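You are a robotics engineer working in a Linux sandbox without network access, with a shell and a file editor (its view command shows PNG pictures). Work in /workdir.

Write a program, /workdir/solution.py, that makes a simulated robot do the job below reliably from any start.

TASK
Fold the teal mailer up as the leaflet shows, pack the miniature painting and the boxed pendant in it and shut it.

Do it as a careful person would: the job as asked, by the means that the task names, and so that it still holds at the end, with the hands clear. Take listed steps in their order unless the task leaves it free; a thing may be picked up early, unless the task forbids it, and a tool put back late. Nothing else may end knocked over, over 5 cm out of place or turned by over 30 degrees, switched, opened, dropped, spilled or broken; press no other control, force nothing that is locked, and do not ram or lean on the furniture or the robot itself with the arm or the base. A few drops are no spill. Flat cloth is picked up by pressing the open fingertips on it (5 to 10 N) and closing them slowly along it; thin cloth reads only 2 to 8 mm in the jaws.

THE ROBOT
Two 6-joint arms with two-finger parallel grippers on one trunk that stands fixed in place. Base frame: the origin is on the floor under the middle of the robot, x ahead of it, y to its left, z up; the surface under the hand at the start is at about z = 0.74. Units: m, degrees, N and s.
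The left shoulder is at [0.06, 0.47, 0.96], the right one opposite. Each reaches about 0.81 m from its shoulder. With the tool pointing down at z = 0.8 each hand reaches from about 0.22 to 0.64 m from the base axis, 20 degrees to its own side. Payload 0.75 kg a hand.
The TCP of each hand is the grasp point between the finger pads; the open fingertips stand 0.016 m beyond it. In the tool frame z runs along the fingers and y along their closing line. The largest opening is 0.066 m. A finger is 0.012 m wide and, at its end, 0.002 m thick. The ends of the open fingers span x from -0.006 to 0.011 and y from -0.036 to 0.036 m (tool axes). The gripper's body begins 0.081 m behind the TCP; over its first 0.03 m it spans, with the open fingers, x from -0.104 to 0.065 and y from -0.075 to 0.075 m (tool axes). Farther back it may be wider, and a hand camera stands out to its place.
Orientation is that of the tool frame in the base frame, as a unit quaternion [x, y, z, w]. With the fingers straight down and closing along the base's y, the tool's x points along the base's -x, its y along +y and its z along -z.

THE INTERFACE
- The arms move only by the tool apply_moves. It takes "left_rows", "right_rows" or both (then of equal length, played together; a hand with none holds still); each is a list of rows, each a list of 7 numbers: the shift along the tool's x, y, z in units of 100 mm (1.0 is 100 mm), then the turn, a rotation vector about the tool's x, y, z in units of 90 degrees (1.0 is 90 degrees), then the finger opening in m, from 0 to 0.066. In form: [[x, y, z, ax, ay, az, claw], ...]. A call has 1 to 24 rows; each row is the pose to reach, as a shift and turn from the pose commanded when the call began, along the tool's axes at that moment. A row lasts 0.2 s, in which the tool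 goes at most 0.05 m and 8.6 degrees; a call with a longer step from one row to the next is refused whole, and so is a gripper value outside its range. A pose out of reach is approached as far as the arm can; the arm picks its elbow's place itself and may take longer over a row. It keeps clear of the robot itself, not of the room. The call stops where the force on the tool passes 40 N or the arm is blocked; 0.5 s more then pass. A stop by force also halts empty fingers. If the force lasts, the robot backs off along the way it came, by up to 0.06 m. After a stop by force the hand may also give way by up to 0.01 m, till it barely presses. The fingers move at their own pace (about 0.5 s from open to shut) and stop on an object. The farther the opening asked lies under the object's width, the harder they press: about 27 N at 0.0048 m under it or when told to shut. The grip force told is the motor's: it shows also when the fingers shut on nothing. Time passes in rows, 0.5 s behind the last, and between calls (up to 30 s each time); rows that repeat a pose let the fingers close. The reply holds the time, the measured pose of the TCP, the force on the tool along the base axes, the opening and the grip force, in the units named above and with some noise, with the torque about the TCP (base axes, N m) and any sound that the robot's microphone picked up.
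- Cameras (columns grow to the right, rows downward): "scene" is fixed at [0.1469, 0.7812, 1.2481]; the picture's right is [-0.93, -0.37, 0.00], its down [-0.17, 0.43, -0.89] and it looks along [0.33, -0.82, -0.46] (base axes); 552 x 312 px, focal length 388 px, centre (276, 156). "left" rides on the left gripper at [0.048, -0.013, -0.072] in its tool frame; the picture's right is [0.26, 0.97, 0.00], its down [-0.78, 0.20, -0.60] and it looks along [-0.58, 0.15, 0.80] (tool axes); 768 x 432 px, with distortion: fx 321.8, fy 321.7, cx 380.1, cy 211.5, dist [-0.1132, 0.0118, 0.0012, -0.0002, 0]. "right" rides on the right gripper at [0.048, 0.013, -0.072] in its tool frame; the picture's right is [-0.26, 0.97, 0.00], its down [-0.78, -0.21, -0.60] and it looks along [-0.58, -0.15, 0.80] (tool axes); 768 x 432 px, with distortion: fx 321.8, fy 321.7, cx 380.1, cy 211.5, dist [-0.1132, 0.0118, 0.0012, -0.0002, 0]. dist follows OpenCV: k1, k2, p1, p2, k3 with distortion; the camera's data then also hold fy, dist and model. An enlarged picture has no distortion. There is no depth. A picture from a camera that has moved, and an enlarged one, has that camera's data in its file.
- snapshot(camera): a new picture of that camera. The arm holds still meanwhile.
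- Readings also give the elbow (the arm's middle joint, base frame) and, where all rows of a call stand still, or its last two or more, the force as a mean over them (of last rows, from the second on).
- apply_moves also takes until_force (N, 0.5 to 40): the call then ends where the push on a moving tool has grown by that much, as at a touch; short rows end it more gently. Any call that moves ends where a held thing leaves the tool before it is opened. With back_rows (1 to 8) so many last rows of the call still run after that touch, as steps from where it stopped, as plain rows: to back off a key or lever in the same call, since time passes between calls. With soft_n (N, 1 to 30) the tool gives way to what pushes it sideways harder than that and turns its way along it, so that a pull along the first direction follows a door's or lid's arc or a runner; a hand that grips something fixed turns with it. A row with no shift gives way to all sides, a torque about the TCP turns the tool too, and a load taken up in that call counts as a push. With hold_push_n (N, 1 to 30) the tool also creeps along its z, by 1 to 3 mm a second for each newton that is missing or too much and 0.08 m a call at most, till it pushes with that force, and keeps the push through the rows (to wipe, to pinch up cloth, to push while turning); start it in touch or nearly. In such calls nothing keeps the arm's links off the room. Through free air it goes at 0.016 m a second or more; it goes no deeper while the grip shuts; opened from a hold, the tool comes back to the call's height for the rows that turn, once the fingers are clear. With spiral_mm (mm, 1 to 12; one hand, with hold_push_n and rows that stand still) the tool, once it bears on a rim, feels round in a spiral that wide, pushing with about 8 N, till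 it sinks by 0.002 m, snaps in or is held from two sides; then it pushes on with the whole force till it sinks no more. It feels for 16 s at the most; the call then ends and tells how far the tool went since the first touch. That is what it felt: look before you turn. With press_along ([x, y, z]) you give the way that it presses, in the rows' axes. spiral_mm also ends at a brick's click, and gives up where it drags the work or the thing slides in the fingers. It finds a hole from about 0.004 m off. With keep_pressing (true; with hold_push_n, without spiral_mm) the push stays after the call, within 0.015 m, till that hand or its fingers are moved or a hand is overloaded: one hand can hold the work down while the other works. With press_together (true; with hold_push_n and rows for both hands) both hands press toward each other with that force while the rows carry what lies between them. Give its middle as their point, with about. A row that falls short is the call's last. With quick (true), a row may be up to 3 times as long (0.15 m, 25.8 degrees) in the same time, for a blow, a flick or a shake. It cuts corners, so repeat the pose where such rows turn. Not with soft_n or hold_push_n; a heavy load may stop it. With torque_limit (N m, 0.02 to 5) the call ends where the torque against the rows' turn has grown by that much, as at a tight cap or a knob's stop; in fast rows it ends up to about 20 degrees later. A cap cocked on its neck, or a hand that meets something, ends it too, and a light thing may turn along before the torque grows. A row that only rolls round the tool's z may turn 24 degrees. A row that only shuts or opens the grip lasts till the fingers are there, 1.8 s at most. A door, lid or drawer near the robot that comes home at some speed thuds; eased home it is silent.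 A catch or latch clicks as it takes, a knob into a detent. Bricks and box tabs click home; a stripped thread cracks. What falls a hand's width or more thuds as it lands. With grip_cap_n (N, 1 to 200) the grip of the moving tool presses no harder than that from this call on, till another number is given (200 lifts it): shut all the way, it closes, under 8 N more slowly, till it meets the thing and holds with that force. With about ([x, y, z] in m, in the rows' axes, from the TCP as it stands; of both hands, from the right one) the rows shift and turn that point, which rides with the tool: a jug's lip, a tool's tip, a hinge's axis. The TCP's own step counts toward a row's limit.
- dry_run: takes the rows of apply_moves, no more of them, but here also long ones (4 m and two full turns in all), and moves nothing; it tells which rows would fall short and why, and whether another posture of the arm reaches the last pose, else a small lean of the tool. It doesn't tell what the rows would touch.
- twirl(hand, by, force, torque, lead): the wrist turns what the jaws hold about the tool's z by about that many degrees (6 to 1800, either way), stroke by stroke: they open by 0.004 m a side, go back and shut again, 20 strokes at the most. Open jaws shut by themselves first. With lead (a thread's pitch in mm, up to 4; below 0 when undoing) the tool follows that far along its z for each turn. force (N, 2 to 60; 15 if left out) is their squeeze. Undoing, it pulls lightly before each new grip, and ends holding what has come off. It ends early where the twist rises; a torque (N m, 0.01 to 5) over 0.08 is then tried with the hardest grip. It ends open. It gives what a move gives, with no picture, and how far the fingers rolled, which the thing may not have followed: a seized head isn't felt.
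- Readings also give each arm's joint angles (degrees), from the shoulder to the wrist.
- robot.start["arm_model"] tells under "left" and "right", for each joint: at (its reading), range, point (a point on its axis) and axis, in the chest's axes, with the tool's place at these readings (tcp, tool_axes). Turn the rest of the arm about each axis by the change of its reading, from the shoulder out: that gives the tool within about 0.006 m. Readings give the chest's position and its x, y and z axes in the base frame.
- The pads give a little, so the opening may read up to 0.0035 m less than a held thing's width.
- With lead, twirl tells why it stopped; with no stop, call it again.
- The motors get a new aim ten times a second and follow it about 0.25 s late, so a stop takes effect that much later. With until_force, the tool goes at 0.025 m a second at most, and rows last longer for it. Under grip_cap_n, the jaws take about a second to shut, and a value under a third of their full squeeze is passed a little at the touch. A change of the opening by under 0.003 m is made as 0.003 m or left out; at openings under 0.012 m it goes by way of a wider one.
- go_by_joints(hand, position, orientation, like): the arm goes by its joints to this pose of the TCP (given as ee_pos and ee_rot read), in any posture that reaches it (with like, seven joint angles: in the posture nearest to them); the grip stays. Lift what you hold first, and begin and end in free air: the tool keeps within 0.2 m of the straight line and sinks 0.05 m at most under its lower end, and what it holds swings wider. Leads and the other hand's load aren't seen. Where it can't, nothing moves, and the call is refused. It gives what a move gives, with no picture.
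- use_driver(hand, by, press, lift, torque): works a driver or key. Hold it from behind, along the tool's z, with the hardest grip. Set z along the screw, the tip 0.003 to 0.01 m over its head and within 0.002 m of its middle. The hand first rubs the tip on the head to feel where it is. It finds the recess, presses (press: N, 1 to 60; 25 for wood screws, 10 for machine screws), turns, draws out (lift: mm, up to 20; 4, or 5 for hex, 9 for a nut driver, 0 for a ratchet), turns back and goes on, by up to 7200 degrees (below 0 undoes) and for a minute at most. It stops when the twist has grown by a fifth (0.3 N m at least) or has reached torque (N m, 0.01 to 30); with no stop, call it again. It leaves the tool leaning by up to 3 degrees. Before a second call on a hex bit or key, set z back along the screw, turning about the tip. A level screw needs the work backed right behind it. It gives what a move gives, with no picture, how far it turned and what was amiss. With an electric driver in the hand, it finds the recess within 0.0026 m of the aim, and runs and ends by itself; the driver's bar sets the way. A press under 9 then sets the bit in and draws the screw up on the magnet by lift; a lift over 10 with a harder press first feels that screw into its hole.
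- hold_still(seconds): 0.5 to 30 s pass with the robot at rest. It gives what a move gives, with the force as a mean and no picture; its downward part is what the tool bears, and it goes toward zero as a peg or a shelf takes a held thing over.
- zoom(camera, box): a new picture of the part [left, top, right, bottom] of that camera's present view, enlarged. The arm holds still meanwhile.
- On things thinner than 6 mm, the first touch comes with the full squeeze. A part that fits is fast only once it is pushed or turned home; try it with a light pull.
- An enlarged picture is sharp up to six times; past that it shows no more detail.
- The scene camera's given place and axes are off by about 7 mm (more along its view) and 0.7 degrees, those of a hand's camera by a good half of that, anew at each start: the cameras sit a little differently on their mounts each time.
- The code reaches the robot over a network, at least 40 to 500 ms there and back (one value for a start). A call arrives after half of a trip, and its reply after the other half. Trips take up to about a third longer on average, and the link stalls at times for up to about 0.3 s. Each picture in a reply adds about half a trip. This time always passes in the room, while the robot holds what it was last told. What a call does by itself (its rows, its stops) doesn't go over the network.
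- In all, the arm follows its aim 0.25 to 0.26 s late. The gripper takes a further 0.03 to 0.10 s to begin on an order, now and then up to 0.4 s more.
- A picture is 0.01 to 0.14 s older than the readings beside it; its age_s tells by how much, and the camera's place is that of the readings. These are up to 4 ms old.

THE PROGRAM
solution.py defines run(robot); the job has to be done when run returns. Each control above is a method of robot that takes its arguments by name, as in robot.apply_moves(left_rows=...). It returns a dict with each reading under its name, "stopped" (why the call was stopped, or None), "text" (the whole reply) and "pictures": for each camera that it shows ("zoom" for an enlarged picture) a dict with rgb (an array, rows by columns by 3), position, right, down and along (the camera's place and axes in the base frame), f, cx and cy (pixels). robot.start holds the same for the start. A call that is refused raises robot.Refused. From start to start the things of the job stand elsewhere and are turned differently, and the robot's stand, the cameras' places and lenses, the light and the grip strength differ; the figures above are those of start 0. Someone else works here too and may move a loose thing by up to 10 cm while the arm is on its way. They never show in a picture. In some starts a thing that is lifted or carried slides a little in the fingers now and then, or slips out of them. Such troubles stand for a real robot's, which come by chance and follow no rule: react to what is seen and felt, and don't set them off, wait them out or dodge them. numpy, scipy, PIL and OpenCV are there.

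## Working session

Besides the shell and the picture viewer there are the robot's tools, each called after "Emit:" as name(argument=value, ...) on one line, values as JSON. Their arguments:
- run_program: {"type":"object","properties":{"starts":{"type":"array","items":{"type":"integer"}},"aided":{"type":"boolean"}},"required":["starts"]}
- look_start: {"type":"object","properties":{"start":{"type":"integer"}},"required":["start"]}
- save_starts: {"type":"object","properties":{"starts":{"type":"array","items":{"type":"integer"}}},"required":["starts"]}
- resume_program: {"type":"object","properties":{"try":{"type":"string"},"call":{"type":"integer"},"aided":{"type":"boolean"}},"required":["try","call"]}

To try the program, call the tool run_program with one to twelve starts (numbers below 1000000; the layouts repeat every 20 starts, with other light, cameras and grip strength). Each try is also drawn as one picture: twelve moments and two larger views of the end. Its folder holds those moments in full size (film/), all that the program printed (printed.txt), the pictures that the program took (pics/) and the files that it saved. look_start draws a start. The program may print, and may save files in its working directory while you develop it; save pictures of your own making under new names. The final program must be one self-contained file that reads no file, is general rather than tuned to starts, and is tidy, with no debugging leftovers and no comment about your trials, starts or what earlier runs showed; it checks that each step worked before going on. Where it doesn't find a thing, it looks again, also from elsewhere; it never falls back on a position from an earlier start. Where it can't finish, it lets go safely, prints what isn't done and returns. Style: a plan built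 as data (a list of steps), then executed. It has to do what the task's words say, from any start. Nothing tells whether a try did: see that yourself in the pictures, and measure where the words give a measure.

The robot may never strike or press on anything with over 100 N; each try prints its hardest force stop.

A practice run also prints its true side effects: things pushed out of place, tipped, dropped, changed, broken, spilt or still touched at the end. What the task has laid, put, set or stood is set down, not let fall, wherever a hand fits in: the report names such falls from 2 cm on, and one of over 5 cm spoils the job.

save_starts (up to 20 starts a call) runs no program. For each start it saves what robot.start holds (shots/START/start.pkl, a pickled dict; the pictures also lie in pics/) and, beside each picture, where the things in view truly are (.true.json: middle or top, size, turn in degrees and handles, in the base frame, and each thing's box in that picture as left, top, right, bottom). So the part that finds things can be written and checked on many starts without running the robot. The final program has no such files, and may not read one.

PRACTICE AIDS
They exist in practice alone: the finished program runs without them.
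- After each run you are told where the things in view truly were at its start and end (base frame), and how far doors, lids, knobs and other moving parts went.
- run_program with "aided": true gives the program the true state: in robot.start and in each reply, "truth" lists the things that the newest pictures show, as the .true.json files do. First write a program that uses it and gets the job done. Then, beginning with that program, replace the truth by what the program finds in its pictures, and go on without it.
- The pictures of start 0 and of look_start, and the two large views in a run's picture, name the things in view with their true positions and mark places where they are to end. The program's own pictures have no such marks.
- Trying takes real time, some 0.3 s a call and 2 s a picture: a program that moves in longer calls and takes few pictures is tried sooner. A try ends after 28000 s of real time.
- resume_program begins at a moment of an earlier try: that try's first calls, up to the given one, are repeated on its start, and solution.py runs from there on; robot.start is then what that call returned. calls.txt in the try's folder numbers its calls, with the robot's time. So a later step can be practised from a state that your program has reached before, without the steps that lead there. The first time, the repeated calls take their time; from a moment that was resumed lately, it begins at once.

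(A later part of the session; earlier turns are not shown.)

```bash
cd /workdir && cat dev/see.py
```

```text
def rectangle(x0, x1, y0, y1):
    return [(x0, y0), (x1, y0), (x1, y1), (x0, y1)]


def mailer_parts():
    """name: (parent, a point of the hinge, its axis, outline), in mm on the flat blank; x to its right, y to its lid."""
    tuck = [(72.4, 209.1), (72.4, 238), (70, 251), (63, 259), (52, 263)]
    parts = {'base': (None, None, None, rectangle(-89.1, 89.1, -52.2, 52.4)),
             'front wall': ('base', (0, -51.4), (-1, 0), rectangle(-85.8, 85.8, -110.4, -50.6)),
             'back wall': ('base', (0, 51.6), (1, 0), rectangle(-85.8, 85.8, 50.8, 111.2)),
             'lid': ('back wall', (0, 110.4), (1, 0), rectangle(-78, 78, 109.6, 210.7)),
             'tuck flap': ('lid', (0, 209.9), (1, 0), tuck + [(-x, y) for x, y in tuck[::-1]])}
    ear = [(84.2, 54.3), (130, 54.3), (132.6, 57.5), (132.6, 93), (106.5, 107), (84.2, 108.5)]
    for side, word in HAND_OF.items():
        for name, parent, x, outline in (
                ('front ear', 'front wall', 85, [(x, -y) for x, y in ear]),
                ('back ear', 'back wall', 85, ear),
                ('outer wall', 'base', 88.3, rectangle(87.5, 148, -53, 53)),
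                ('wall top', f'{word} outer wall', 147.2, rectangle(146.4, 155, -49, 49)),
                ('inner wall', f'{word} wall top', 154.2, [(153.4, -48.7), (211.1, -46), (211.1, 46), (153.4, 48.7)]),
                ('lid wing', 'lid', 77.2, [(76.4, 112), (90, 115), (100, 121.6), (110, 131.5), (120, 144.5),
                                           (126.9, 155), (126.9, 185.5), (76.4, 204.3)])):
            parts[f'{word} {name}'] = (parent, (side * x, 0), (0, -side), [(side * x, y) for x, y in outline])
    return parts


def teal(r, g, b):
    return (g - r > 0.1 * (g + r) + 10) & (b < 1.3 * g) & (g < 1.4 * b), g - r


def purple(r, g, b):
    return (b - g > 0.08 * (b + g) + 5) & (r > 0.95 * g) & (b > 1.08 * r), b - g


def pink(r, g, b):
    return (b - g > 0.02 * (b + g) + 3) & (r > 1.12 * g) & (r >= b), b - g


def disc(size):
    return cv2.getStructuringElement(cv2.MORPH_ELLIPSE, (size, size))


def unit(v):
    return v / np.maximum(np.linalg.norm(v, axis=-1, keepdims=True), 1e-12)


def sample(image, uv, outside=0):
    flat = np.clip(uv.reshape(-1, 2), -9, 9999).astype(np.float32)
    out = [cv2.remap(image, part[None], None, cv2.INTER_LINEAR, borderValue=outside)[0]
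           for part in np.split(flat, range(30000, len(flat), 30000)) if len(part)]
    return np.concatenate(out or [np.zeros(0)]).reshape(uv.shape[:-1])


class View:
    """A picture and where it was taken from."""

    def __init__(self, picture, trim, hand=None):
        self.picture, self.trim, self.side = picture, trim, hand.side if hand else 0
        self.q = hand.q if hand else None
        self.f = picture['f']
        self.slip = np.zeros(6)     # this picture's own shift and turn, beyond the trim
        self.rgb = cv2.GaussianBlur(np.asarray(picture['rgb'], np.float32), (0, 0), 0.7).transpose(2, 0, 1)
        r, g, b = self.rgb
        grey = ((abs(r - g) < 0.06 * (r + g) + 7) & (abs(g - b) < 0.08 * (g + b) + 7) & (r - b < 0.07 * (r + b) + 4)
                & (g < 125))
        self.machine = cv2.dilate(cv2.morphologyEx(grey.astype(np.uint8), cv2.MORPH_OPEN, disc(9)), disc(5)) > 0
        self.maps = {}
        self.settle()

    def settle(self, slip=None):
        """Work out the camera's place and axes, and how they change with its trim and slip."""
        if slip is not None:
            self.slip[:] = slip
        place = np.array(self.picture['position'], float)
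        axes = Rot.from_matrix(np.array([self.picture[k] for k in ('right', 'down', 'along')]).T).as_matrix()
        R, self.motion = np.eye(3), np.zeros((6, 18))
        if self.side:
            (p0, R0), (p, R, points, joints) = forward(self.side, self.q), chain(self.side, self.q, self.trim)
            place, axes = p + R @ R0.T @ (place - p0), R @ R0.T @ axes
            self.motion[:, :6] = np.c_[np.cross(joints, place - points), joints].T
            self.motion[:, 6:12] = np.eye(6)
            self.motion[:3, 9:12] = np.cross(np.eye(3), place - points[0]).T
        self.motion[:3, 12:15] = self.motion[3:, 15:] = R
        self.place = place + R @ self.trim[12:15] + self.slip[:3]
        self.axes = rotation(self.slip[3:]) @ rotation(R @ self.trim[15:]) @ axes

    def pixels(self, points):
        x, y, z = np.moveaxis((points - self.place) @ self.axes, -1, 0)
        x, y = x / np.maximum(z, 1e-3), y / np.maximum(z, 1e-3)
        k1, k2, p1, p2, k3 = self.picture.get('dist', np.zeros(5))
        r2 = np.minimum(x * x + y * y, 4)
        k = 1 + r2 * (k1 + r2 * (k2 + r2 * k3))
        x, y = x * k + 2 * p1 * x * y + p2 * (r2 + 2 * x * x), y * k + p1 * (r2 + 2 * y * y) + 2 * p2 * x * y
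        return np.stack([self.f * x + self.picture['cx'] - 0.5,
                         self.picture.get('fy', self.f) * y + self.picture['cy'] - 0.5], -1)

    def shows(self, colour):
        """Per pixel: 1 in this colour, -1 not, 0 where something may hide it; and the colour's slopes."""
        if colour not in self.maps:
            mask, level = colour(*self.rgb)
            hidden = self.machine
            if colour is not teal:
                mask = cv2.morphologyEx(mask.astype(np.uint8), cv2.MORPH_CLOSE, disc(9)) > 0
            self.maps[colour] = (np.where(mask, 1, np.where(hidden, 0, -1)).astype(np.float32),
                                 *(cv2.Sobel(level, cv2.CV_32F, *d) / 8 for d in ((1, 0), (0, 1))))
        return self.maps[colour]


class Thing:
    """Convex plates hinged to one another, standing on the table. State: x, y, yaw and each hinge's angle."""

    def __init__(self, name, colour, thickness, parts, cut=False):
        self.name, self.colour, self.parts, self.names = name, colour, parts, list(parts)
        self.thickness, self.floor = thickness / 1000, TABLE
        self.state = np.zeros(2 + len(parts))
        outlines = [cv2.convexHull(np.float32(part[3]))[:, 0].astype(float) / 1000 for part in parts.values()]

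        def inside(p, outline):
            return cv2.pointPolygonTest(np.float32(outline * 1000), tuple(p * 1000), False) > 0

        self.moves = np.eye(len(parts), dtype=bool)     # [part, hinge]: whether that hinge carries that part
        self.planes, rims, face = [], [], []
        for i, (outline, (parent, *_)) in enumerate(zip(outlines, parts.values())):
            if parent:
                self.moves[i] |= self.moves[self.names.index(parent)]
            planes = [(0, 0, 1, self.thickness, 1), (0, 0, -1, 0, 1)]
            for a, b in zip(outline, np.roll(outline, -1, 0)):
                d, n = unit(b - a), max(1, round(np.linalg.norm(b - a) / (0.005 if cut else 0.002)))
                crease = any(inside((a + b) / 2, other) for other in outlines if other is not outline)
                planes.append((d[1], -d[0], 0, d[1] * a[0] - d[0] * a[1], crease or not cut))
                rims += [(i, *(a + (b - a) * (k + 0.5) / n), z, *d, 0) for k in range(n) for z in (0, self.thickness)]
            self.planes.append(np.array(planes, float))
            step = 0.016 if cut else 0.008
            grid = np.mgrid[-0.3:0.3:step, -0.3:0.3:step].reshape(2, -1).T + step / 2
            grid = grid[(grid @ self.planes[i][2:, :2].T < self.planes[i][2:, 3]).all(1)]
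            face += [(i, *p, z) for p in grid for z in ((self.thickness,) if cut else (0, self.thickness))]
        self.rims, self.face = np.array(rims), np.array(face)

    @property
    def centre(self):
        return np.array([*self.state[:2], self.floor])

    @property
    def yaw(self):
        return np.degrees(self.state[2])

    def __getitem__(self, name):
        return np.degrees(self.state[2 + self.names.index(name)])

    def bend(self, hinges, deg):
        self.state[[2 + self.names.index(name) for name in hinges]] = np.radians(deg)

    def point(self, name, x, y):
        """Where this point (mm on the flat blank) of that part's underside is."""
        return self.placed(np.array([[self.names.index(name), x / 1000, y / 1000, 0]]))[0]

    def frames(self):
        """Each part's axes and origin, and a point and the direction of its hinge (of the first: the upright)."""
        R, t, point, axis = [rot_z(self.state[2])], [self.centre], [self.centre], [np.array([0, 0, 1.0])]
        for (parent, pivot, way, _), angle in zip(list(self.parts.values())[1:], self.state[3:]):
            k, pivot, way = self.names.index(parent), np.array([*np.divide(pivot, 1000), self.thickness / 2]), np.array([*way, 0.0])
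            point.append(t[k] + R[k] @ pivot)
            axis.append(R[k] @ way)
            R.append(R[k] @ rotation(way * angle))
            t.append(point[-1] - R[-1] @ pivot)
        return tuple(map(np.array, (R, t, point, axis)))

    def placed(self, rows, frames=None):
        R, t, *_ = frames or self.frames()
        part = rows[:, 0].astype(int)
        return np.einsum('nij,nj->ni', R[part], rows[:, 1:4]) + t[part]

    def cast(self, origin, rays, frames):
        """How far each ray goes till it meets the thing, and whether it meets its colour there."""
        far, coloured = np.full(len(rays), 9.0), np.zeros(len(rays), bool)
        for planes, R, t in zip(self.planes, *frames[:2]):
            normals = planes[:, :3] @ R.T
            toward = normals @ rays.T
            reach = (planes[:, 3] - 5e-5 - normals @ (origin - t))[:, None] / (toward + 1e-12)
            entries = np.where(toward < 0, reach, -np.inf)
            entry = entries.max(0)
            hit = (entry > 0) & (entry < far) & (entry < np.where(toward < 0, np.inf, reach).min(0))
            far[hit], coloured[hit] = entry[hit], planes[entries[:, hit].argmax(0), 4] > 0
        return far, coloured

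    def match(self, view, radius, only=None, overlaps=True):
        """For the edges that this view should show: their parts, how many pixels off each is found (nan: not
        found), how that changes with the state and with the camera, and how uncertain it is."""
        frames, (shown, slope_u, slope_v) = self.frames(), view.shows(self.colour)
        rims = self.rims if only is None else self.rims[only[self.rims[:, 0].astype(int)]]
        points = self.placed(rims, frames)
        keep = sample(abs(shown), view.pixels(points)) > (0.5 if radius < 8 else -1)
        rims, points = rims[keep], points[keep]
        part, rays = rims[:, 0].astype(int), unit(points - view.place)
        far = np.linalg.norm(points - view.place, axis=1)
        out = unit(np.cross(rays, np.einsum('nij,nj->ni', frames[0][part], rims[:, 4:])))
        probes = rays + out * np.array([0, -2.5, -0.8, 0.8, 2.5])[:, None, None] / view.f
        met, coloured = (a.reshape(5, -1) for a in self.cast(view.place, probes.reshape(-1, 3), frames))
        border = (coloured[1] == coloured[2]) & (coloured[2] != coloured[3]) & (coloured[3] == coloured[4])
        overlap = coloured[1] & coloured[4] & (abs(met[2] - met[3]) > 0.012) & (overlaps and radius < 8)
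        keep = (met[0] > far - 0.001) & (border | overlap) & (far > 0.03)
        part, points, far, overlap, out = (a[keep] for a in (part, points, far, overlap, out * np.where(coloured[1], 1, -1)[:, None]))

        uv = view.pixels(points)
        way = view.pixels(points + out * far[:, None] / view.f) - uv
        steps = np.arange(-radius - 3, radius + 4)
        line = uv[:, None] + way[:, None] * steps[:, None]
        seen, gu, gv = (sample(image, line) for image in (shown, slope_u, slope_v))
        fall = -(gu * way[:, :1] + gv * way[:, 1:])
        fall[overlap] = abs(fall[overlap])
        before, peak, after = fall[:, 2:-4], fall[:, 3:-3], fall[:, 4:-2]
        sides = np.where(overlap[:, None], np.minimum(seen[:, :-6], seen[:, 6:]) > 0, (seen[:, 1:-5] > 0) & (seen[:, 5:-1] < -0.3))
        found = ((peak >= before) & (peak > after) & (peak > 3) & sides
                 & (peak > 0.75 * np.hypot(gu, gv)[:, 3:-3] * np.linalg.norm(way, axis=1)[:, None]))
        offsets = steps[3:-3] + 0.5 * (before - after) / np.minimum(before - 2 * peak + after, -1e-6)
        nearest = np.where(found, abs(offsets), np.inf).argmin(1)
        offset = np.where(found.any(1), offsets[np.arange(len(uv)), nearest], np.nan)
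        keep = found.any(1) | (abs(seen[:, radius:radius + 7]).min(1) > 0.01) & (abs(seen[:, radius:radius + 7]).mean(1) > 0.7)

        pull = out * view.f / far[:, None]
        by_turns = np.einsum('ni,nki->nk', pull, np.cross(frames[3], points[:, None] - frames[2])) * self.moves[part]
        by_camera = -np.c_[pull, np.cross(points - view.place, pull)]
        noise = np.hypot(0.5 + 0.6 * overlap, 0.0005 * view.f / far)
        return [a[keep] for a in (part, offset, np.c_[pull[:, :2], by_turns], by_camera, noise)]

    def evidence(self, views, only=None, radius=3, overlaps=False):
        """How many border points are found where they should be, and how many are looked for."""
        matches = [self.match(view, radius, only, overlaps) for view in views]
        return sum((abs(m[1]) < radius - 2 + 1.5 * m[4]).sum() for m in matches), sum(len(m[1]) for m in matches)

    def search(self, views, reach, step, swing, stride):
        """Move to the place within reach (m) and swing (degrees) that covers most of the colour; tell how well."""
        points = self.placed(self.face) - self.centre
        shifts = np.mgrid[-reach:reach + 1e-6:step, -reach:reach + 1e-6:step, 0:1].reshape(3, -1).T
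        turns = np.arange(-swing, swing + 1e-6, stride)
        scores = np.array([sum(sample(view.shows(self.colour)[0],
                                      view.pixels(self.centre + shifts[:, None] + points @ yawed(a).T)).mean(1)
                               for view in views) for a in turns])
        scores -= 0.004 * ((shifts ** 2).sum(1) / reach ** 2 + (turns[:, None] / max(swing, 1)) ** 2)
        a, k = np.unravel_index(scores.argmax(), scores.shape)
        self.state[:3] += [*shifts[k, :2], np.radians(turns[a])]
        return scores.max()

    def carried(self, hinges):
        return self.moves[:, [self.names.index(name) for name in hinges]].any(1)

    def scan(self, views, hinges, options, only):
        """Give these hinges those of the angles that the pictures bear out best; in doubt, what they have."""
        scores, expected = [], [self[name] for name in hinges]
        for angles in options:
            self.bend(hinges, angles)
            good, tried = self.evidence(views, only, 4, overlaps=True)
            scores.append(good - 0.4 * tried - 0.05 * np.abs(np.subtract(angles, expected)).mean())
        self.bend(hinges, options[np.argmax(scores)])

    def fit(self, views, spread, radii, slip=(0.0006, 0.15), trims=(), only=None):
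        """Fit the state (known to within spread) and these camera trims to the borders; tell the state's spread."""
        n = len(self.state)
        blocks = [self.state, *(trim for trim, _ in trims), *(view.slip for view in views)]
        means = np.r_[self.state, np.zeros(18 * len(trims) + 6 * len(views))]
        prior = np.r_[spread, *(s for _, s in trims), np.tile(np.repeat([slip[0], np.radians(slip[1])], 3), len(views))] ** -2.0
        for radius in radii:
            rows = []
            for i, view in enumerate(views):
                _, offset, by_state, by_camera, noise = self.match(view, radius, only)
                J = np.zeros((len(offset), len(means)))
                J[:, :n] = by_state
                for k, (trim, _) in enumerate(trims):
                    if trim is view.trim:
                        J[:, n + 18 * k:][:, :18] = by_camera @ view.motion
                J[:, len(means) - 6 * len(views) + 6 * i:][:, :6] = by_camera
                rows.append(np.c_[offset, noise, J][np.isfinite(offset)])
            rows = np.concatenate(rows)
            offset, noise, J, change = rows[:, 0], rows[:, 1], rows[:, 2:], np.zeros(len(means))
            for tolerance in (radius, radius / 2, radius / 4, radius / 6, radius / 6):
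                weight = 1 / (1 + ((offset - J @ change) / np.maximum(tolerance, noise)) ** 2) ** 2 / (2 * noise) ** 2
                information = J.T @ (J * weight[:, None]) + np.diag(prior)
                change = np.linalg.solve(information, J.T @ (weight * offset) + prior * (means - np.concatenate(blocks)))
            for block, part in zip(blocks, np.split(change, np.cumsum([len(b) for b in blocks]))):
                block += part
            for view in views:
                view.settle()
        return np.sqrt(np.diag(np.linalg.inv(information))[:n])


class Item(Thing):
    """A small flat box, to be gripped across its width."""

    def __init__(self, name, colour, width, length, height):
        outline = rectangle(-width / 2, width / 2, -length / 2, length / 2)
        super().__init__(name, colour, height, {'body': (None, None, None, outline)})
        self.width, self.radius = width / 1000, np.hypot(width, length) / 2000
        self.symmetry = 90 if width == length else 180
```

```bash
cd /workdir && cat dev/bench.py && cat dev/dbg.py && cat dev/mk.sh && cat tmp/ed.py
```

```text
ARM_SPREAD = np.r_[np.radians([2, 1, 1, 3.5, 2, 2]), np.repeat([0.004, 0.005, 0.004, 0.007], 3)]
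SCENE_SPREAD = np.r_[np.full(12, 1e-4), np.repeat([0.008, 0.012], 3)]
# For the right hand: fingertip (x, distance to its side, height), the camera's heading, where to and how far it leans.
SURVEY_POSES = [((0.32, 0.14, 0.17), 15, 270, 0), ((0.32, 0.15, 0.10), 0, 270, 45), ((0.35, 0.19, 0.10), 75, 345, 45),
                ((0.42, 0.19, 0.14), 165, 180, 45), ((0.46, 0.23, 0.17), 195, 255, 45)]
LOOKOUTS = [(0.32, 0.20, 0.17), (0.28, 0.21, 0.12), (0.38, 0.24, 0.20)]
ITEM_LOOKOUTS = [(0.30, 0.28, 0.20), (0.30, 0.42, 0.20), (0.42, 0.34, 0.20)]
REACHING_IN = (270, 19, 90)
CELL, CORNER = 0.004, np.array([0.1, -0.62])


def beside(hand, x, y, z):
    return np.array([x, -hand.side * y, TABLE + z])


def leaning(camera, toward, by):
    """Tool axes: fingers down, the camera at this heading, then the whole leant over."""
    return turn(heading(toward + 90), by) @ yawed(camera) @ np.diag([1, -1, -1.0])


def facing(tip, target):
    """Tool axes at which the camera sees the target clear of the fingers."""
    back = tip - target
    toward = np.degrees(np.arctan2(back[1], back[0]))
    return leaning(toward, toward, np.degrees(np.arccos(unit(back)[2])) - 6)


class Frame:
    """The mailer's axes for one hand, in mm and degrees: x toward that hand's side, y toward the lid."""

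    def __init__(self, mailer, side):
        self.mailer, self.side = mailer, side

    @property
    def axes(self):
        return yawed(self.mailer.yaw) * [self.side, 1, 1]

    def along(self, *vector):
        return self.axes @ np.ravel(vector)

    def at(self, *point):
        return self.mailer.centre + self.along(*point) / 1000

    def local(self, point):
        return self.axes.T @ (point - self.mailer.centre) * 1000

    def lean(self, toward, by, camera):
        return self.axes @ leaning(camera, toward, by) * [1, self.side, 1]

    def tool(self, line, back, aside, camera):
        """Closing along this heading, leant back toward it and aside (+90), the camera on that side (1) or not (-1)."""
        return (self.axes @ yawed(line) @ turn([0, 1, 0], back) @ turn([1, 0, 0], -aside) @ leaning(90 * camera, 0, 0)
                * [1, self.side, 1])


class Bench(Arms):
    """The arms, and what the cameras tell of the things before them."""

    def __init__(self, robot):
        super().__init__(robot)
        self.mailer = Thing('mailer', teal, 3, mailer_parts(), cut=True)
        self.items = {item.name: item for item in (Item('miniature painting', purple, 51, 76, 17),
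                                                   Item('boxed pendant', pink, 52, 52, 18))}
        for hand in self.hands.values():
            hand.box = Frame(self.mailer, hand.side)
        self.scene_trim = np.zeros(18)
        self.overview = View(robot.start['pictures']['scene'], self.scene_trim)
        self.watching = set()   # hands that wait at a lookout
        self.loose = set()      # hinges that may drift
        self.doubts = {}        # hinges that have been worked: the angles that they may now have
        self.fresh = False      # whether nothing has moved since the last look

    def play(self, paths, **options):
        self.watching -= set(paths)
        self.fresh = False
        super().play(paths, **options)

    def withdraw(self, *hands, lookout=0):
        moves = []
        for hand in hands:
            hand.finger, hand.squeeze = 0, 0.0
            tip = beside(hand, *LOOKOUTS[lookout])
            moves.append((hand, tip, facing(tip, self.mailer.centre * [1, 0.5, 1] + [0.02, 0, 0.03]), OPEN))
        if moves:
            self.fly(*moves)
        self.watching |= set(hands)

    def hand_view(self, hand):
        return View(self.take(self.robot.snapshot(camera=hand.name))['pictures'][hand.name], hand.trim, hand)

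    def scene_view(self, thing, margin):
        """The scene camera's picture, enlarged round this thing."""
        uv = self.overview.pixels(thing.placed(thing.rims))
        pad = margin * self.overview.f / np.linalg.norm(thing.centre - self.overview.place)
        size = np.array(self.overview.rgb.shape[:0:-1])
        low = np.clip(uv.min(0) - pad, 0, size - 50)
        box = [int(v) for v in (*low, *np.clip(uv.max(0) + pad, low + 50, size))]
        return View(self.take(self.robot.zoom(camera='scene', box=box))['pictures']['zoom'], self.scene_trim)

    def find_blank(self, views):
        blank = self.mailer
        blank.state[:3] = 0.4, 0, -np.pi / 2
        blank.search(views, 0.24, 0.03, 180, 12)
        blank.search(views[:1], 0.04, 0.008, 12, 3)
        blank.fit(views[:1], self.spread(), (10, 5, 3))
        good, tried = blank.evidence(views[:1])
        return good > 0.5 * tried > 30

    def calibrate(self, views):
        """Learn the arms' and cameras' errors from pictures of the flat blank; tell whether they all agree."""
        blank, known = self.mailer, self.mailer.state.copy()
        trims = [(hand.trim, ARM_SPREAD) for hand in self.hands.values()] + [(self.scene_trim, SCENE_SPREAD)]

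        def agrees(view):
            good, tried = blank.evidence([view])
            return good > 0.7 * tried > 30

        for view in views:
            blank.search([view], 0.056, 0.008, 12, 3)
            angle, seen_at = known[2] - blank.state[2], blank.centre
            blank.state[:] = known
            view.slip[:] = *(blank.centre + rot_z(angle) @ (view.place - seen_at) - view.place), 0, 0, angle
            view.settle()
            blank.fit([view], np.full(len(known), 1e-4), (30, 20, 12, 6, 3), (0.03, 4))
        clear = [view for view in views if agrees(view)]
        if len(clear) < 7:
            return False
        blank.fit(clear, self.spread(), (4, 4), (0.005, 1), trims)
        blank.fit(clear, self.spread(), (4, 3), (0.0005, 0.15), trims)
        for view in views:
            view.settle(None if view in clear else 0)
        blank.fit(views, self.spread(), (8, 4, 3), (0.0005, 0.15), trims)
        self.overview.settle(0)
        sound = [view.side for view in views if agrees(view) and np.linalg.norm(view.slip[:3]) < 0.003]
        return 0 in sound and min(sound.count(side) for side in HAND_OF) >= 4

    def map_table(self, views):
        """Find the table's near edge, and for each place on it how far the bare top goes on."""
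        grid = np.dstack([*(np.mgrid[:175, :310] * CELL + CORNER[:, None, None]), np.full((175, 310), TABLE)])
        covered = np.zeros(grid.shape[:2], np.uint8)
        for thing in (self.mailer, *self.items.values()):
            for part in range(len(thing.names)):
                cells = (thing.placed(thing.rims[thing.rims[:, 0] == part])[:, 1::-1] - CORNER[::-1]) / CELL
                cv2.fillConvexPoly(covered, cv2.convexHull(np.int32(cells.round())), 1)
        covered = covered > 0
        near = ~covered & (np.linalg.norm(grid - self.mailer.centre - [0.05, 0, 0], axis=2) < 0.25)
        bare, seen = 0, 1e-6
        for view in views:
            uv = view.pixels(grid)
            r, g, b = (sample(channel, uv) for channel in view.rgb)
            shown = sample(1 - np.float32(view.machine), uv) > 0.99
            if (shown & near).sum() > 300:
                warmth = (r - b) / (r + g + b + 1)
                weight = shown / ((grid - view.place) ** 2).sum(2)
                bare, seen = bare + weight * (warmth > 0.55 * np.median(warmth[shown & near])), seen + weight
        blocked = cv2.morphologyEx(np.uint8((bare < 0.45 * seen) & ~covered), cv2.MORPH_OPEN, disc(15))
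        _, labels, stats, _ = cv2.connectedComponentsWithStats(blocked)
        blocked = (labels > 0) & (stats[labels, cv2.CC_STAT_AREA] > 300)
        self.edge = CORNER[0] + CELL * np.median(blocked[:, 80:230].argmin(0))
        blocked[grid[..., 0] < self.edge + 0.05] = False
        self.room = cv2.distanceTransform(np.uint8(~blocked), cv2.DIST_L2, 5) * CELL

    def room_at(self, points):
        return sample(self.room, ((points[..., :2] - CORNER) / CELL)[..., ::-1])

    def spread(self):
        return np.r_[0.02, 0.02, 0.1, [0.07 if name in self.loose else 0.003 for name in self.mailer.names[1:]]]

    def doubt(self, hinges, expected, options):
        """Note that these hinges are about to be worked, and at which angles they may end."""
        self.mailer.bend(hinges, expected)
        self.doubts[tuple(hinges)] = options
        self.loose |= set(hinges)

    def read_mailer(self, views):
        """Bring the mailer's state into line with these pictures, if they show it."""
        mailer, before, slip = self.mailer, self.mailer.state.copy(), (0.001, 0.2)
        open_hinges = [name for hinges in self.doubts for name in hinges]
        sure = ~mailer.carried(open_hinges)
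        for search in (None, (0.024, 0.004, 8, 2), (0.13, 0.01, 40, 5)):
            if search:
                mailer.search(views, *search)
            mailer.fit(views, self.spread(), (12, 6, 3), slip, only=sure)
            good, tried = mailer.evidence(views, sure)
            if good > 0.6 * tried > 25:
                break
            mailer.state[:] = before
            for view in views:
                view.settle(0)
        else:
            return False
        for hinges in sorted(self.doubts, key=lambda names: mailer.names.index(names[0])):
            open_hinges = [name for name in open_hinges if name not in hinges]
            mailer.scan(views, hinges, self.doubts[hinges], mailer.carried(hinges) & ~mailer.carried(open_hinges))
        mailer.fit(views, self.spread(), (6, 3), slip)
        self.doubts = {}
        return True

    def look(self):
        """Find the mailer and its angles anew, from other lookouts too if need be."""
        for lookout in range(len(LOOKOUTS)):
            if self.fresh:
                return
            watchers = [hand for hand in self.hands.values() if hand in self.watching]
            if lookout:
                self.withdraw(*watchers, lookout=lookout)
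            views = [self.scene_view(self.mailer, 0.12 if lookout else 0.04), *map(self.hand_view, watchers)]
            self.fresh = self.read_mailer(views)
        if not self.fresh:
            raise Trouble('the mailer cannot be made out')

    def read_item(self, item, views, reach):
        """Find the item within this reach of where it was, on the table or in the mailer."""
        before = item.state.copy(), item.floor
        item.search(views, reach, 0.012, item.symmetry / 2, 30)
        item.search(views, 0.012, 0.003, 24, 6)
        inside = (abs(self.hands[1].box.local(item.centre)[:2]) < [85, 52]).all()
        item.floor = TABLE + self.mailer.thickness * inside
        item.fit(views, [0.01, 0.01, 0.2], (16, 8, 4), (0.001, 0.2))
        good, tried = item.evidence(views, radius=4)
        if good > 0.45 * tried > 15:
            return True
        item.state[:], item.floor = before
        return False

    def find(self, item):
        """Look for the item where it was, then all over the table from several places, then in the mailer."""
        before = item.state.copy()
        if self.read_item(item, [self.scene_view(item, 0.12)], 0.12):
            if np.linalg.norm(item.state[:2] - before[:2]) < 0.02:
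                item.state[:] = before
            return
        views, free = [], list(self.watching)
        for place in ITEM_LOOKOUTS:
            self.fly(*[(hand, beside(hand, *place), leaning(180, 0, 0), OPEN) for hand in free])
            views += map(self.hand_view, free)
            found = self.find_anywhere(item, views)
            if found:
                break
        self.withdraw(*free)
        if not found and self.mailer['back wall'] > 45:
            self.fly((free[0], free[0].box.at(125, -60, 120), free[0].box.lean(*REACHING_IN)))
            found = self.peek(free[0], item)
        if not found:
            raise Trouble(f'the {item.name} cannot be found')

    def peek(self, hand, item):
        """Look into the mailer from above; tell whether the item is there."""
        self.fly((hand, hand.box.at(20, -35, 110), hand.box.lean(*REACHING_IN), OPEN))
        item.state[:2] = self.mailer.state[:2]
        found = self.read_item(item, [self.hand_view(hand)], 0.06)
        self.fly((hand, hand.box.at(100, -50, 140)))
        self.withdraw(hand)
        return found

    def find_anywhere(self, item, views):
        for y in sorted((0.36, 0, -0.36), key=lambda y: abs(y - item.state[1])):
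            item.state[:2] = 0.39, y
            if self.read_item(item, views, 0.204):
                return True
        return False


# ---------------- development only ----------------
import pickle, os, time
np.set_printoptions(suppress=True, precision=1, linewidth=200)
LOCAL = __name__ == 'sol'
DQ6 = None
def short(n): return ''.join(w[0] for w in n.split())
class Spy:
    def __init__(s, robot): s.r, s.start, s.Refused, s.n, s.job = robot, robot.start, robot.Refused, 0, None
    def __getattr__(s, name):
        def call(**kw):
            r = getattr(s.r, name)(**kw); s.n += 1; s.job.after(name, r); return r
        return call
class Dev(Job):
    def __init__(s, robot):
        s.f = open('log.txt', 'w'); s.truth = {}; s.stamp = {}; s.t = robot.start['clock']; s.vlog = []; s.last = {}
        spy = Spy(robot); spy.job = s; super().__init__(spy); s.after('start', robot.start)
    def log(s, *a): print(f'{s.robot.n:4d} {s.t:5.0f}', *a, file=s.f, flush=True)
    def after(s, name, r):
        s.t = r.get('clock', s.t)
        for t in r.get('truth', []):
            n = t['name'].replace('teal mailer ', ''); s.truth[n] = t; s.stamp[n] = s.robot.n
        extra = [x for x in r.get('text', '').split('\n') if x and not x.startswith(('left_', 'right_', 'chest', 'clock', 'stops so far', 'taken')) and 'joints allow' not in x and 'times; it has' not in x]
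        if extra and name != 'start': s.log('NOTE', extra)
    def true(s, only=None):
        T = s.truth
        if 'teal mailer' not in T: return ''
        m = T['teal mailer']
        return f"[{m['centre'][0]*1000:.0f} {m['centre'][1]*1000:.0f} {m['yaw']:.0f}{' TILT %s' % m['tilt'] if m.get('tilt') else ''}] " + ' '.join(f"{short(n)}={t['now']:.0f}" for n, t in sorted(T.items()) if 'now' in t and abs(t['now']) > 1.5 and (only is None or abs(t['now'] - only.get(n, 0)) > 1.5))
    def play(s, paths, **k):
        try: super().play(paths, **k)
        finally:
            o = ''
            for h in paths:
                if h is not s.holder: B = h.box; o += f" {h.name[0]} {B.local(h.aim()).round()} e{(B.local(h.tip()) - B.local(h.aim())).round(1)} g{h.opening*1000:.0f}" + (f" f{(B.axes.T @ h.push).round()}" if h.push.any() else '')
            s.log('  mv', o.replace('.', '', 0), s.true(s.last)); s.last = {n: t['now'] for n, t in s.truth.items() if 'now' in t}
    def keep(s, kind, thing, views, before, extra):
        s.vlog.append(dict(kind=kind, n=s.robot.n, thing=thing.name, before=before, after=thing.state.copy(), truth=dict(s.truth), views=[dict(n=v.n, side=v.side, q=v.q) for v in views if hasattr(v, 'n')], **extra))
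    def hand_view(s, hand):
        v = super().hand_view(hand); v.n = s.robot.n; return v
    def scene_view(s, thing, margin):
        v = super().scene_view(thing, margin); v.n = s.robot.n; return v
    def calibrate(s, views):
        ok = super().calibrate(views); s.log('CAL', ok, [f'{a}/{b}' for a, b in (s.mailer.evidence([v]) for v in views)], [np.degrees(h.trim[:6]) for h in s.hands.values()]); return ok
    def choose_places(s):
        super().choose_places(); s.log('PLACES', s.lead, s.edge, {k: v * [1000, 1000, 57.3] for k, v in s.places.items()})
        cv2.imwrite('room.png', np.uint8(np.clip(s.room * 2500, 0, 255))[::-1, ::-1])
    def read_mailer(s, views):
        M = s.mailer; before, doubts, loose = M.state.copy(), dict(s.doubts), set(s.loose); ok = super().read_mailer(views)
        s.keep('mailer', M, views, before, dict(doubts=doubts, loose=loose, ok=ok)); o = ''
        if 'teal mailer' in s.truth:
            m = s.truth['teal mailer']; o = f"off {(M.state[:3] - [*m['centre'][:2], np.radians(m['yaw'])]) * [1000, 1000, 57.3]}"
            for n in M.names[1:]:
                if n in s.truth and s.stamp[n] > s.robot.n - len(views) and abs(M[n] - s.truth[n]['now']) > 2.5:
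                    o += f" {short(n)} {M[n]:.0f}/{s.truth[n]['now']:.0f}"
                    if abs(M[n] - s.truth[n]['now']) > 9 and 'wall top' not in n and 'inner' not in n: o += '!!'; FIX and M.bend([n], s.truth[n]['now'])
        s.log('LOOK', ok, [f'{a}/{b}' for a, b in (M.evidence([v]) for v in views)], M.state[:3] * [1000, 1000, 57.3], ' '.join(f'{short(n)}={M[n]:.0f}' for h in doubts for n in h), o); return ok
    def read_item(s, item, views, reach):
        before = item.state.copy(); ok = super().read_item(item, views, reach); t = s.truth.get(item.name)
        s.keep('item', item, views, before, dict(reach=reach, ok=ok))
        s.log('ITEM', item.name, ok, [f'{a}/{b}' for a, b in (item.evidence([v], radius=4) for v in views)], item.state * [1000, 1000, 57.3], t and (np.array(t['centre']) * 1000, t['yaw'], t.get('tilt'))); return ok
    def save(s, k):
        name = lambda h: h and h.side
        S = dict(k=k, n=s.robot.n, hands={a: {x: y for x, y in h.__dict__.items() if x not in ('box', 'load')} for a, h in s.hands.items()}, holder=name(s.holder), watching=[h.side for h in s.watching],
                 state={t.name: (t.state, t.floor) for t in (s.mailer, *s.items.values())}, slots={i.name: v for i, v in s.slots.items()}, picture=s.overview.picture,
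                 plain={x: getattr(s, x) for x in ('scene_trim', 'loose', 'doubts', 'edge', 'room', 'surveyed', 'lead', 'holding', 'places', 'clicks_before', 'clicks', 'truth', 'stamp') if hasattr(s, x)})
        pickle.dump(S, open(f'state{k}.pkl', 'wb')); pickle.dump(s.vlog, open('views.pkl', 'wb'))
    def load(s, f):
        S = pickle.load(open(f, 'rb')); s.__dict__.update(S['plain']); s.robot.n = S['n']
        for a, h in s.hands.items(): h.__dict__.update(S['hands'][a])
        s.holder, s.watching = s.hands.get(S['holder']), {s.hands[a] for a in S['watching']}; s.slots = {s.items[n]: v for n, v in S['slots'].items()}
        for t in (s.mailer, *s.items.values()): t.state[:], t.floor = S['state'][t.name]
        s.overview = View(S['picture'], s.scene_trim); return S['k']
class Mock(Dev):
    def hand_view(s, hand): return None
    def scene_view(s, thing, margin): return None
    def read_mailer(s, views):
        m = s.truth['teal mailer']; s.mailer.state[:3] = *m['centre'][:2], np.radians(m['yaw']); s.doubts = {}
        for n in s.mailer.names[1:]: s.mailer.bend([n], s.truth[n]['now'])
        return True
    def read_item(s, item, views, reach):
        t = s.truth[item.name]; item.state[:] = *t['centre'][:2], np.radians(t['yaw']); item.floor = TABLE + .003 * (abs(s.hands[1].box.local(item.centre)[:2]) < [85, 52]).all(); return True
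    def survey(s):
        s.read_mailer(0); [s.read_item(i, 0, 0) for i in s.items.values()]; s.edge = .2; x, y = np.mgrid[:175, :310] * CELL + CORNER[:, None, None]
        s.room = np.float32(np.maximum(0, eval(os.environ.get('ROOM', '.68-x')))); s.withdraw(*s.hands.values()); s.choose_places(); s.surveyed = True
        print(s.lead, {k: v * [1000, 1000, 57.3] for k, v in s.places.items()})
    def seat_side(s, hand, R):
        super().seat_side(hand, R); s.clicks += 1
    def save(s, k): pass
def run(robot):
    global FIX
    FIX = False
    if LOCAL: robot.start['pictures'] = {'scene': dict(rgb=np.zeros((312, 552, 3)), f=388, position=[0, 0, 1], right=X, down=Y, along=Z, cx=0, cy=0)}
    elif robot.start['clock'] > 1: robot.start.setdefault('pictures', {})['scene'] = pickle.load(open('/workdir/state.pkl', 'rb'))['picture']
    job, plan, first = (Mock if LOCAL else Dev)(robot), make_plan(), 0; t0 = time.time(); notes = []
    if robot.start['clock'] > 1 and not LOCAL: first = job.load('/workdir/state.pkl')
    def note(*a): job.log('TROUBLE', *a); notes.append(' '.join(map(str, a))[:110])
    globals()['print'], out = (lambda *a, **k: __builtins_print(*a, **k) if k or LOCAL and a[0] in (1, -1) else note(*a)), __builtins_print
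    try:
        for k, step in enumerate(plan[:int(os.environ.get('TO', UPTO))]):
            if k < first or 0 < k < int(os.environ.get('FROM', 0)): continue
            count = [0]
            def act(job, *a, step=step): count[0] += 1; job.log('ACT', step.text); getattr(job, step.action[0].__name__)(*a)
            ok = job.carry_out(step._replace(action=(act, *step.action[1:])))
            job.log('STEP', k + 1, step.text, ok, f'x{count[0]}', job.true()); job.save(k + 1)
            if count[0] > 1 + (k == 3) or not ok: notes.append(f'{step.text} x{count[0]} {ok}')
            if LOCAL: out(k + 1, step.text, ok, f'x{count[0]}', job.true()[:150]); robot.report(''); os.environ.get('DRAW') and robot.draw(k + 1)
            if not ok and step.needed: job.recover(); break
    except Exception:
        import traceback; notes.append(traceback.format_exc()[-500:]); job.save(99)
    out(f'step {k + 1}, {job.t:.0f} s, real {time.time() - t0:.0f} s;', ' | '.join(notes[:8]))
import builtins
__builtins_print = builtins.print
#!/bin/bash
# mk.sh [UPTO]  -> debug build ; mk.sh final -> final build
cd /workdir
if [ "$1" = final ]; then cat dev/core.py dev/see.py dev/bench.py dev/job.py > solution.py
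else (cat dev/core.py dev/see.py dev/bench.py dev/job.py dev/dbg.py; echo "UPTO = ${1:-99}") > solution.py; fi
python3 -c "compile(open('solution.py').read(),'s','exec')"
def sub(f, a, b, n=1):
    s=open(f).read(); assert s.count(a)>=1, (f,a); assert n==0 or s.count(a)==n, (f,a,s.count(a)); open(f,'w').write(s.replace(a,b))
def rep(f, start, end, new):
    s=open(f).read(); i=s.index(start); j=s.index(end,i+1); open(f,'w').write(s[:i]+new+s[j:])
S,B,J,C,D='dev/see.py','dev/bench.py','dev/job.py','dev/core.py','dev/dbg.py'
```

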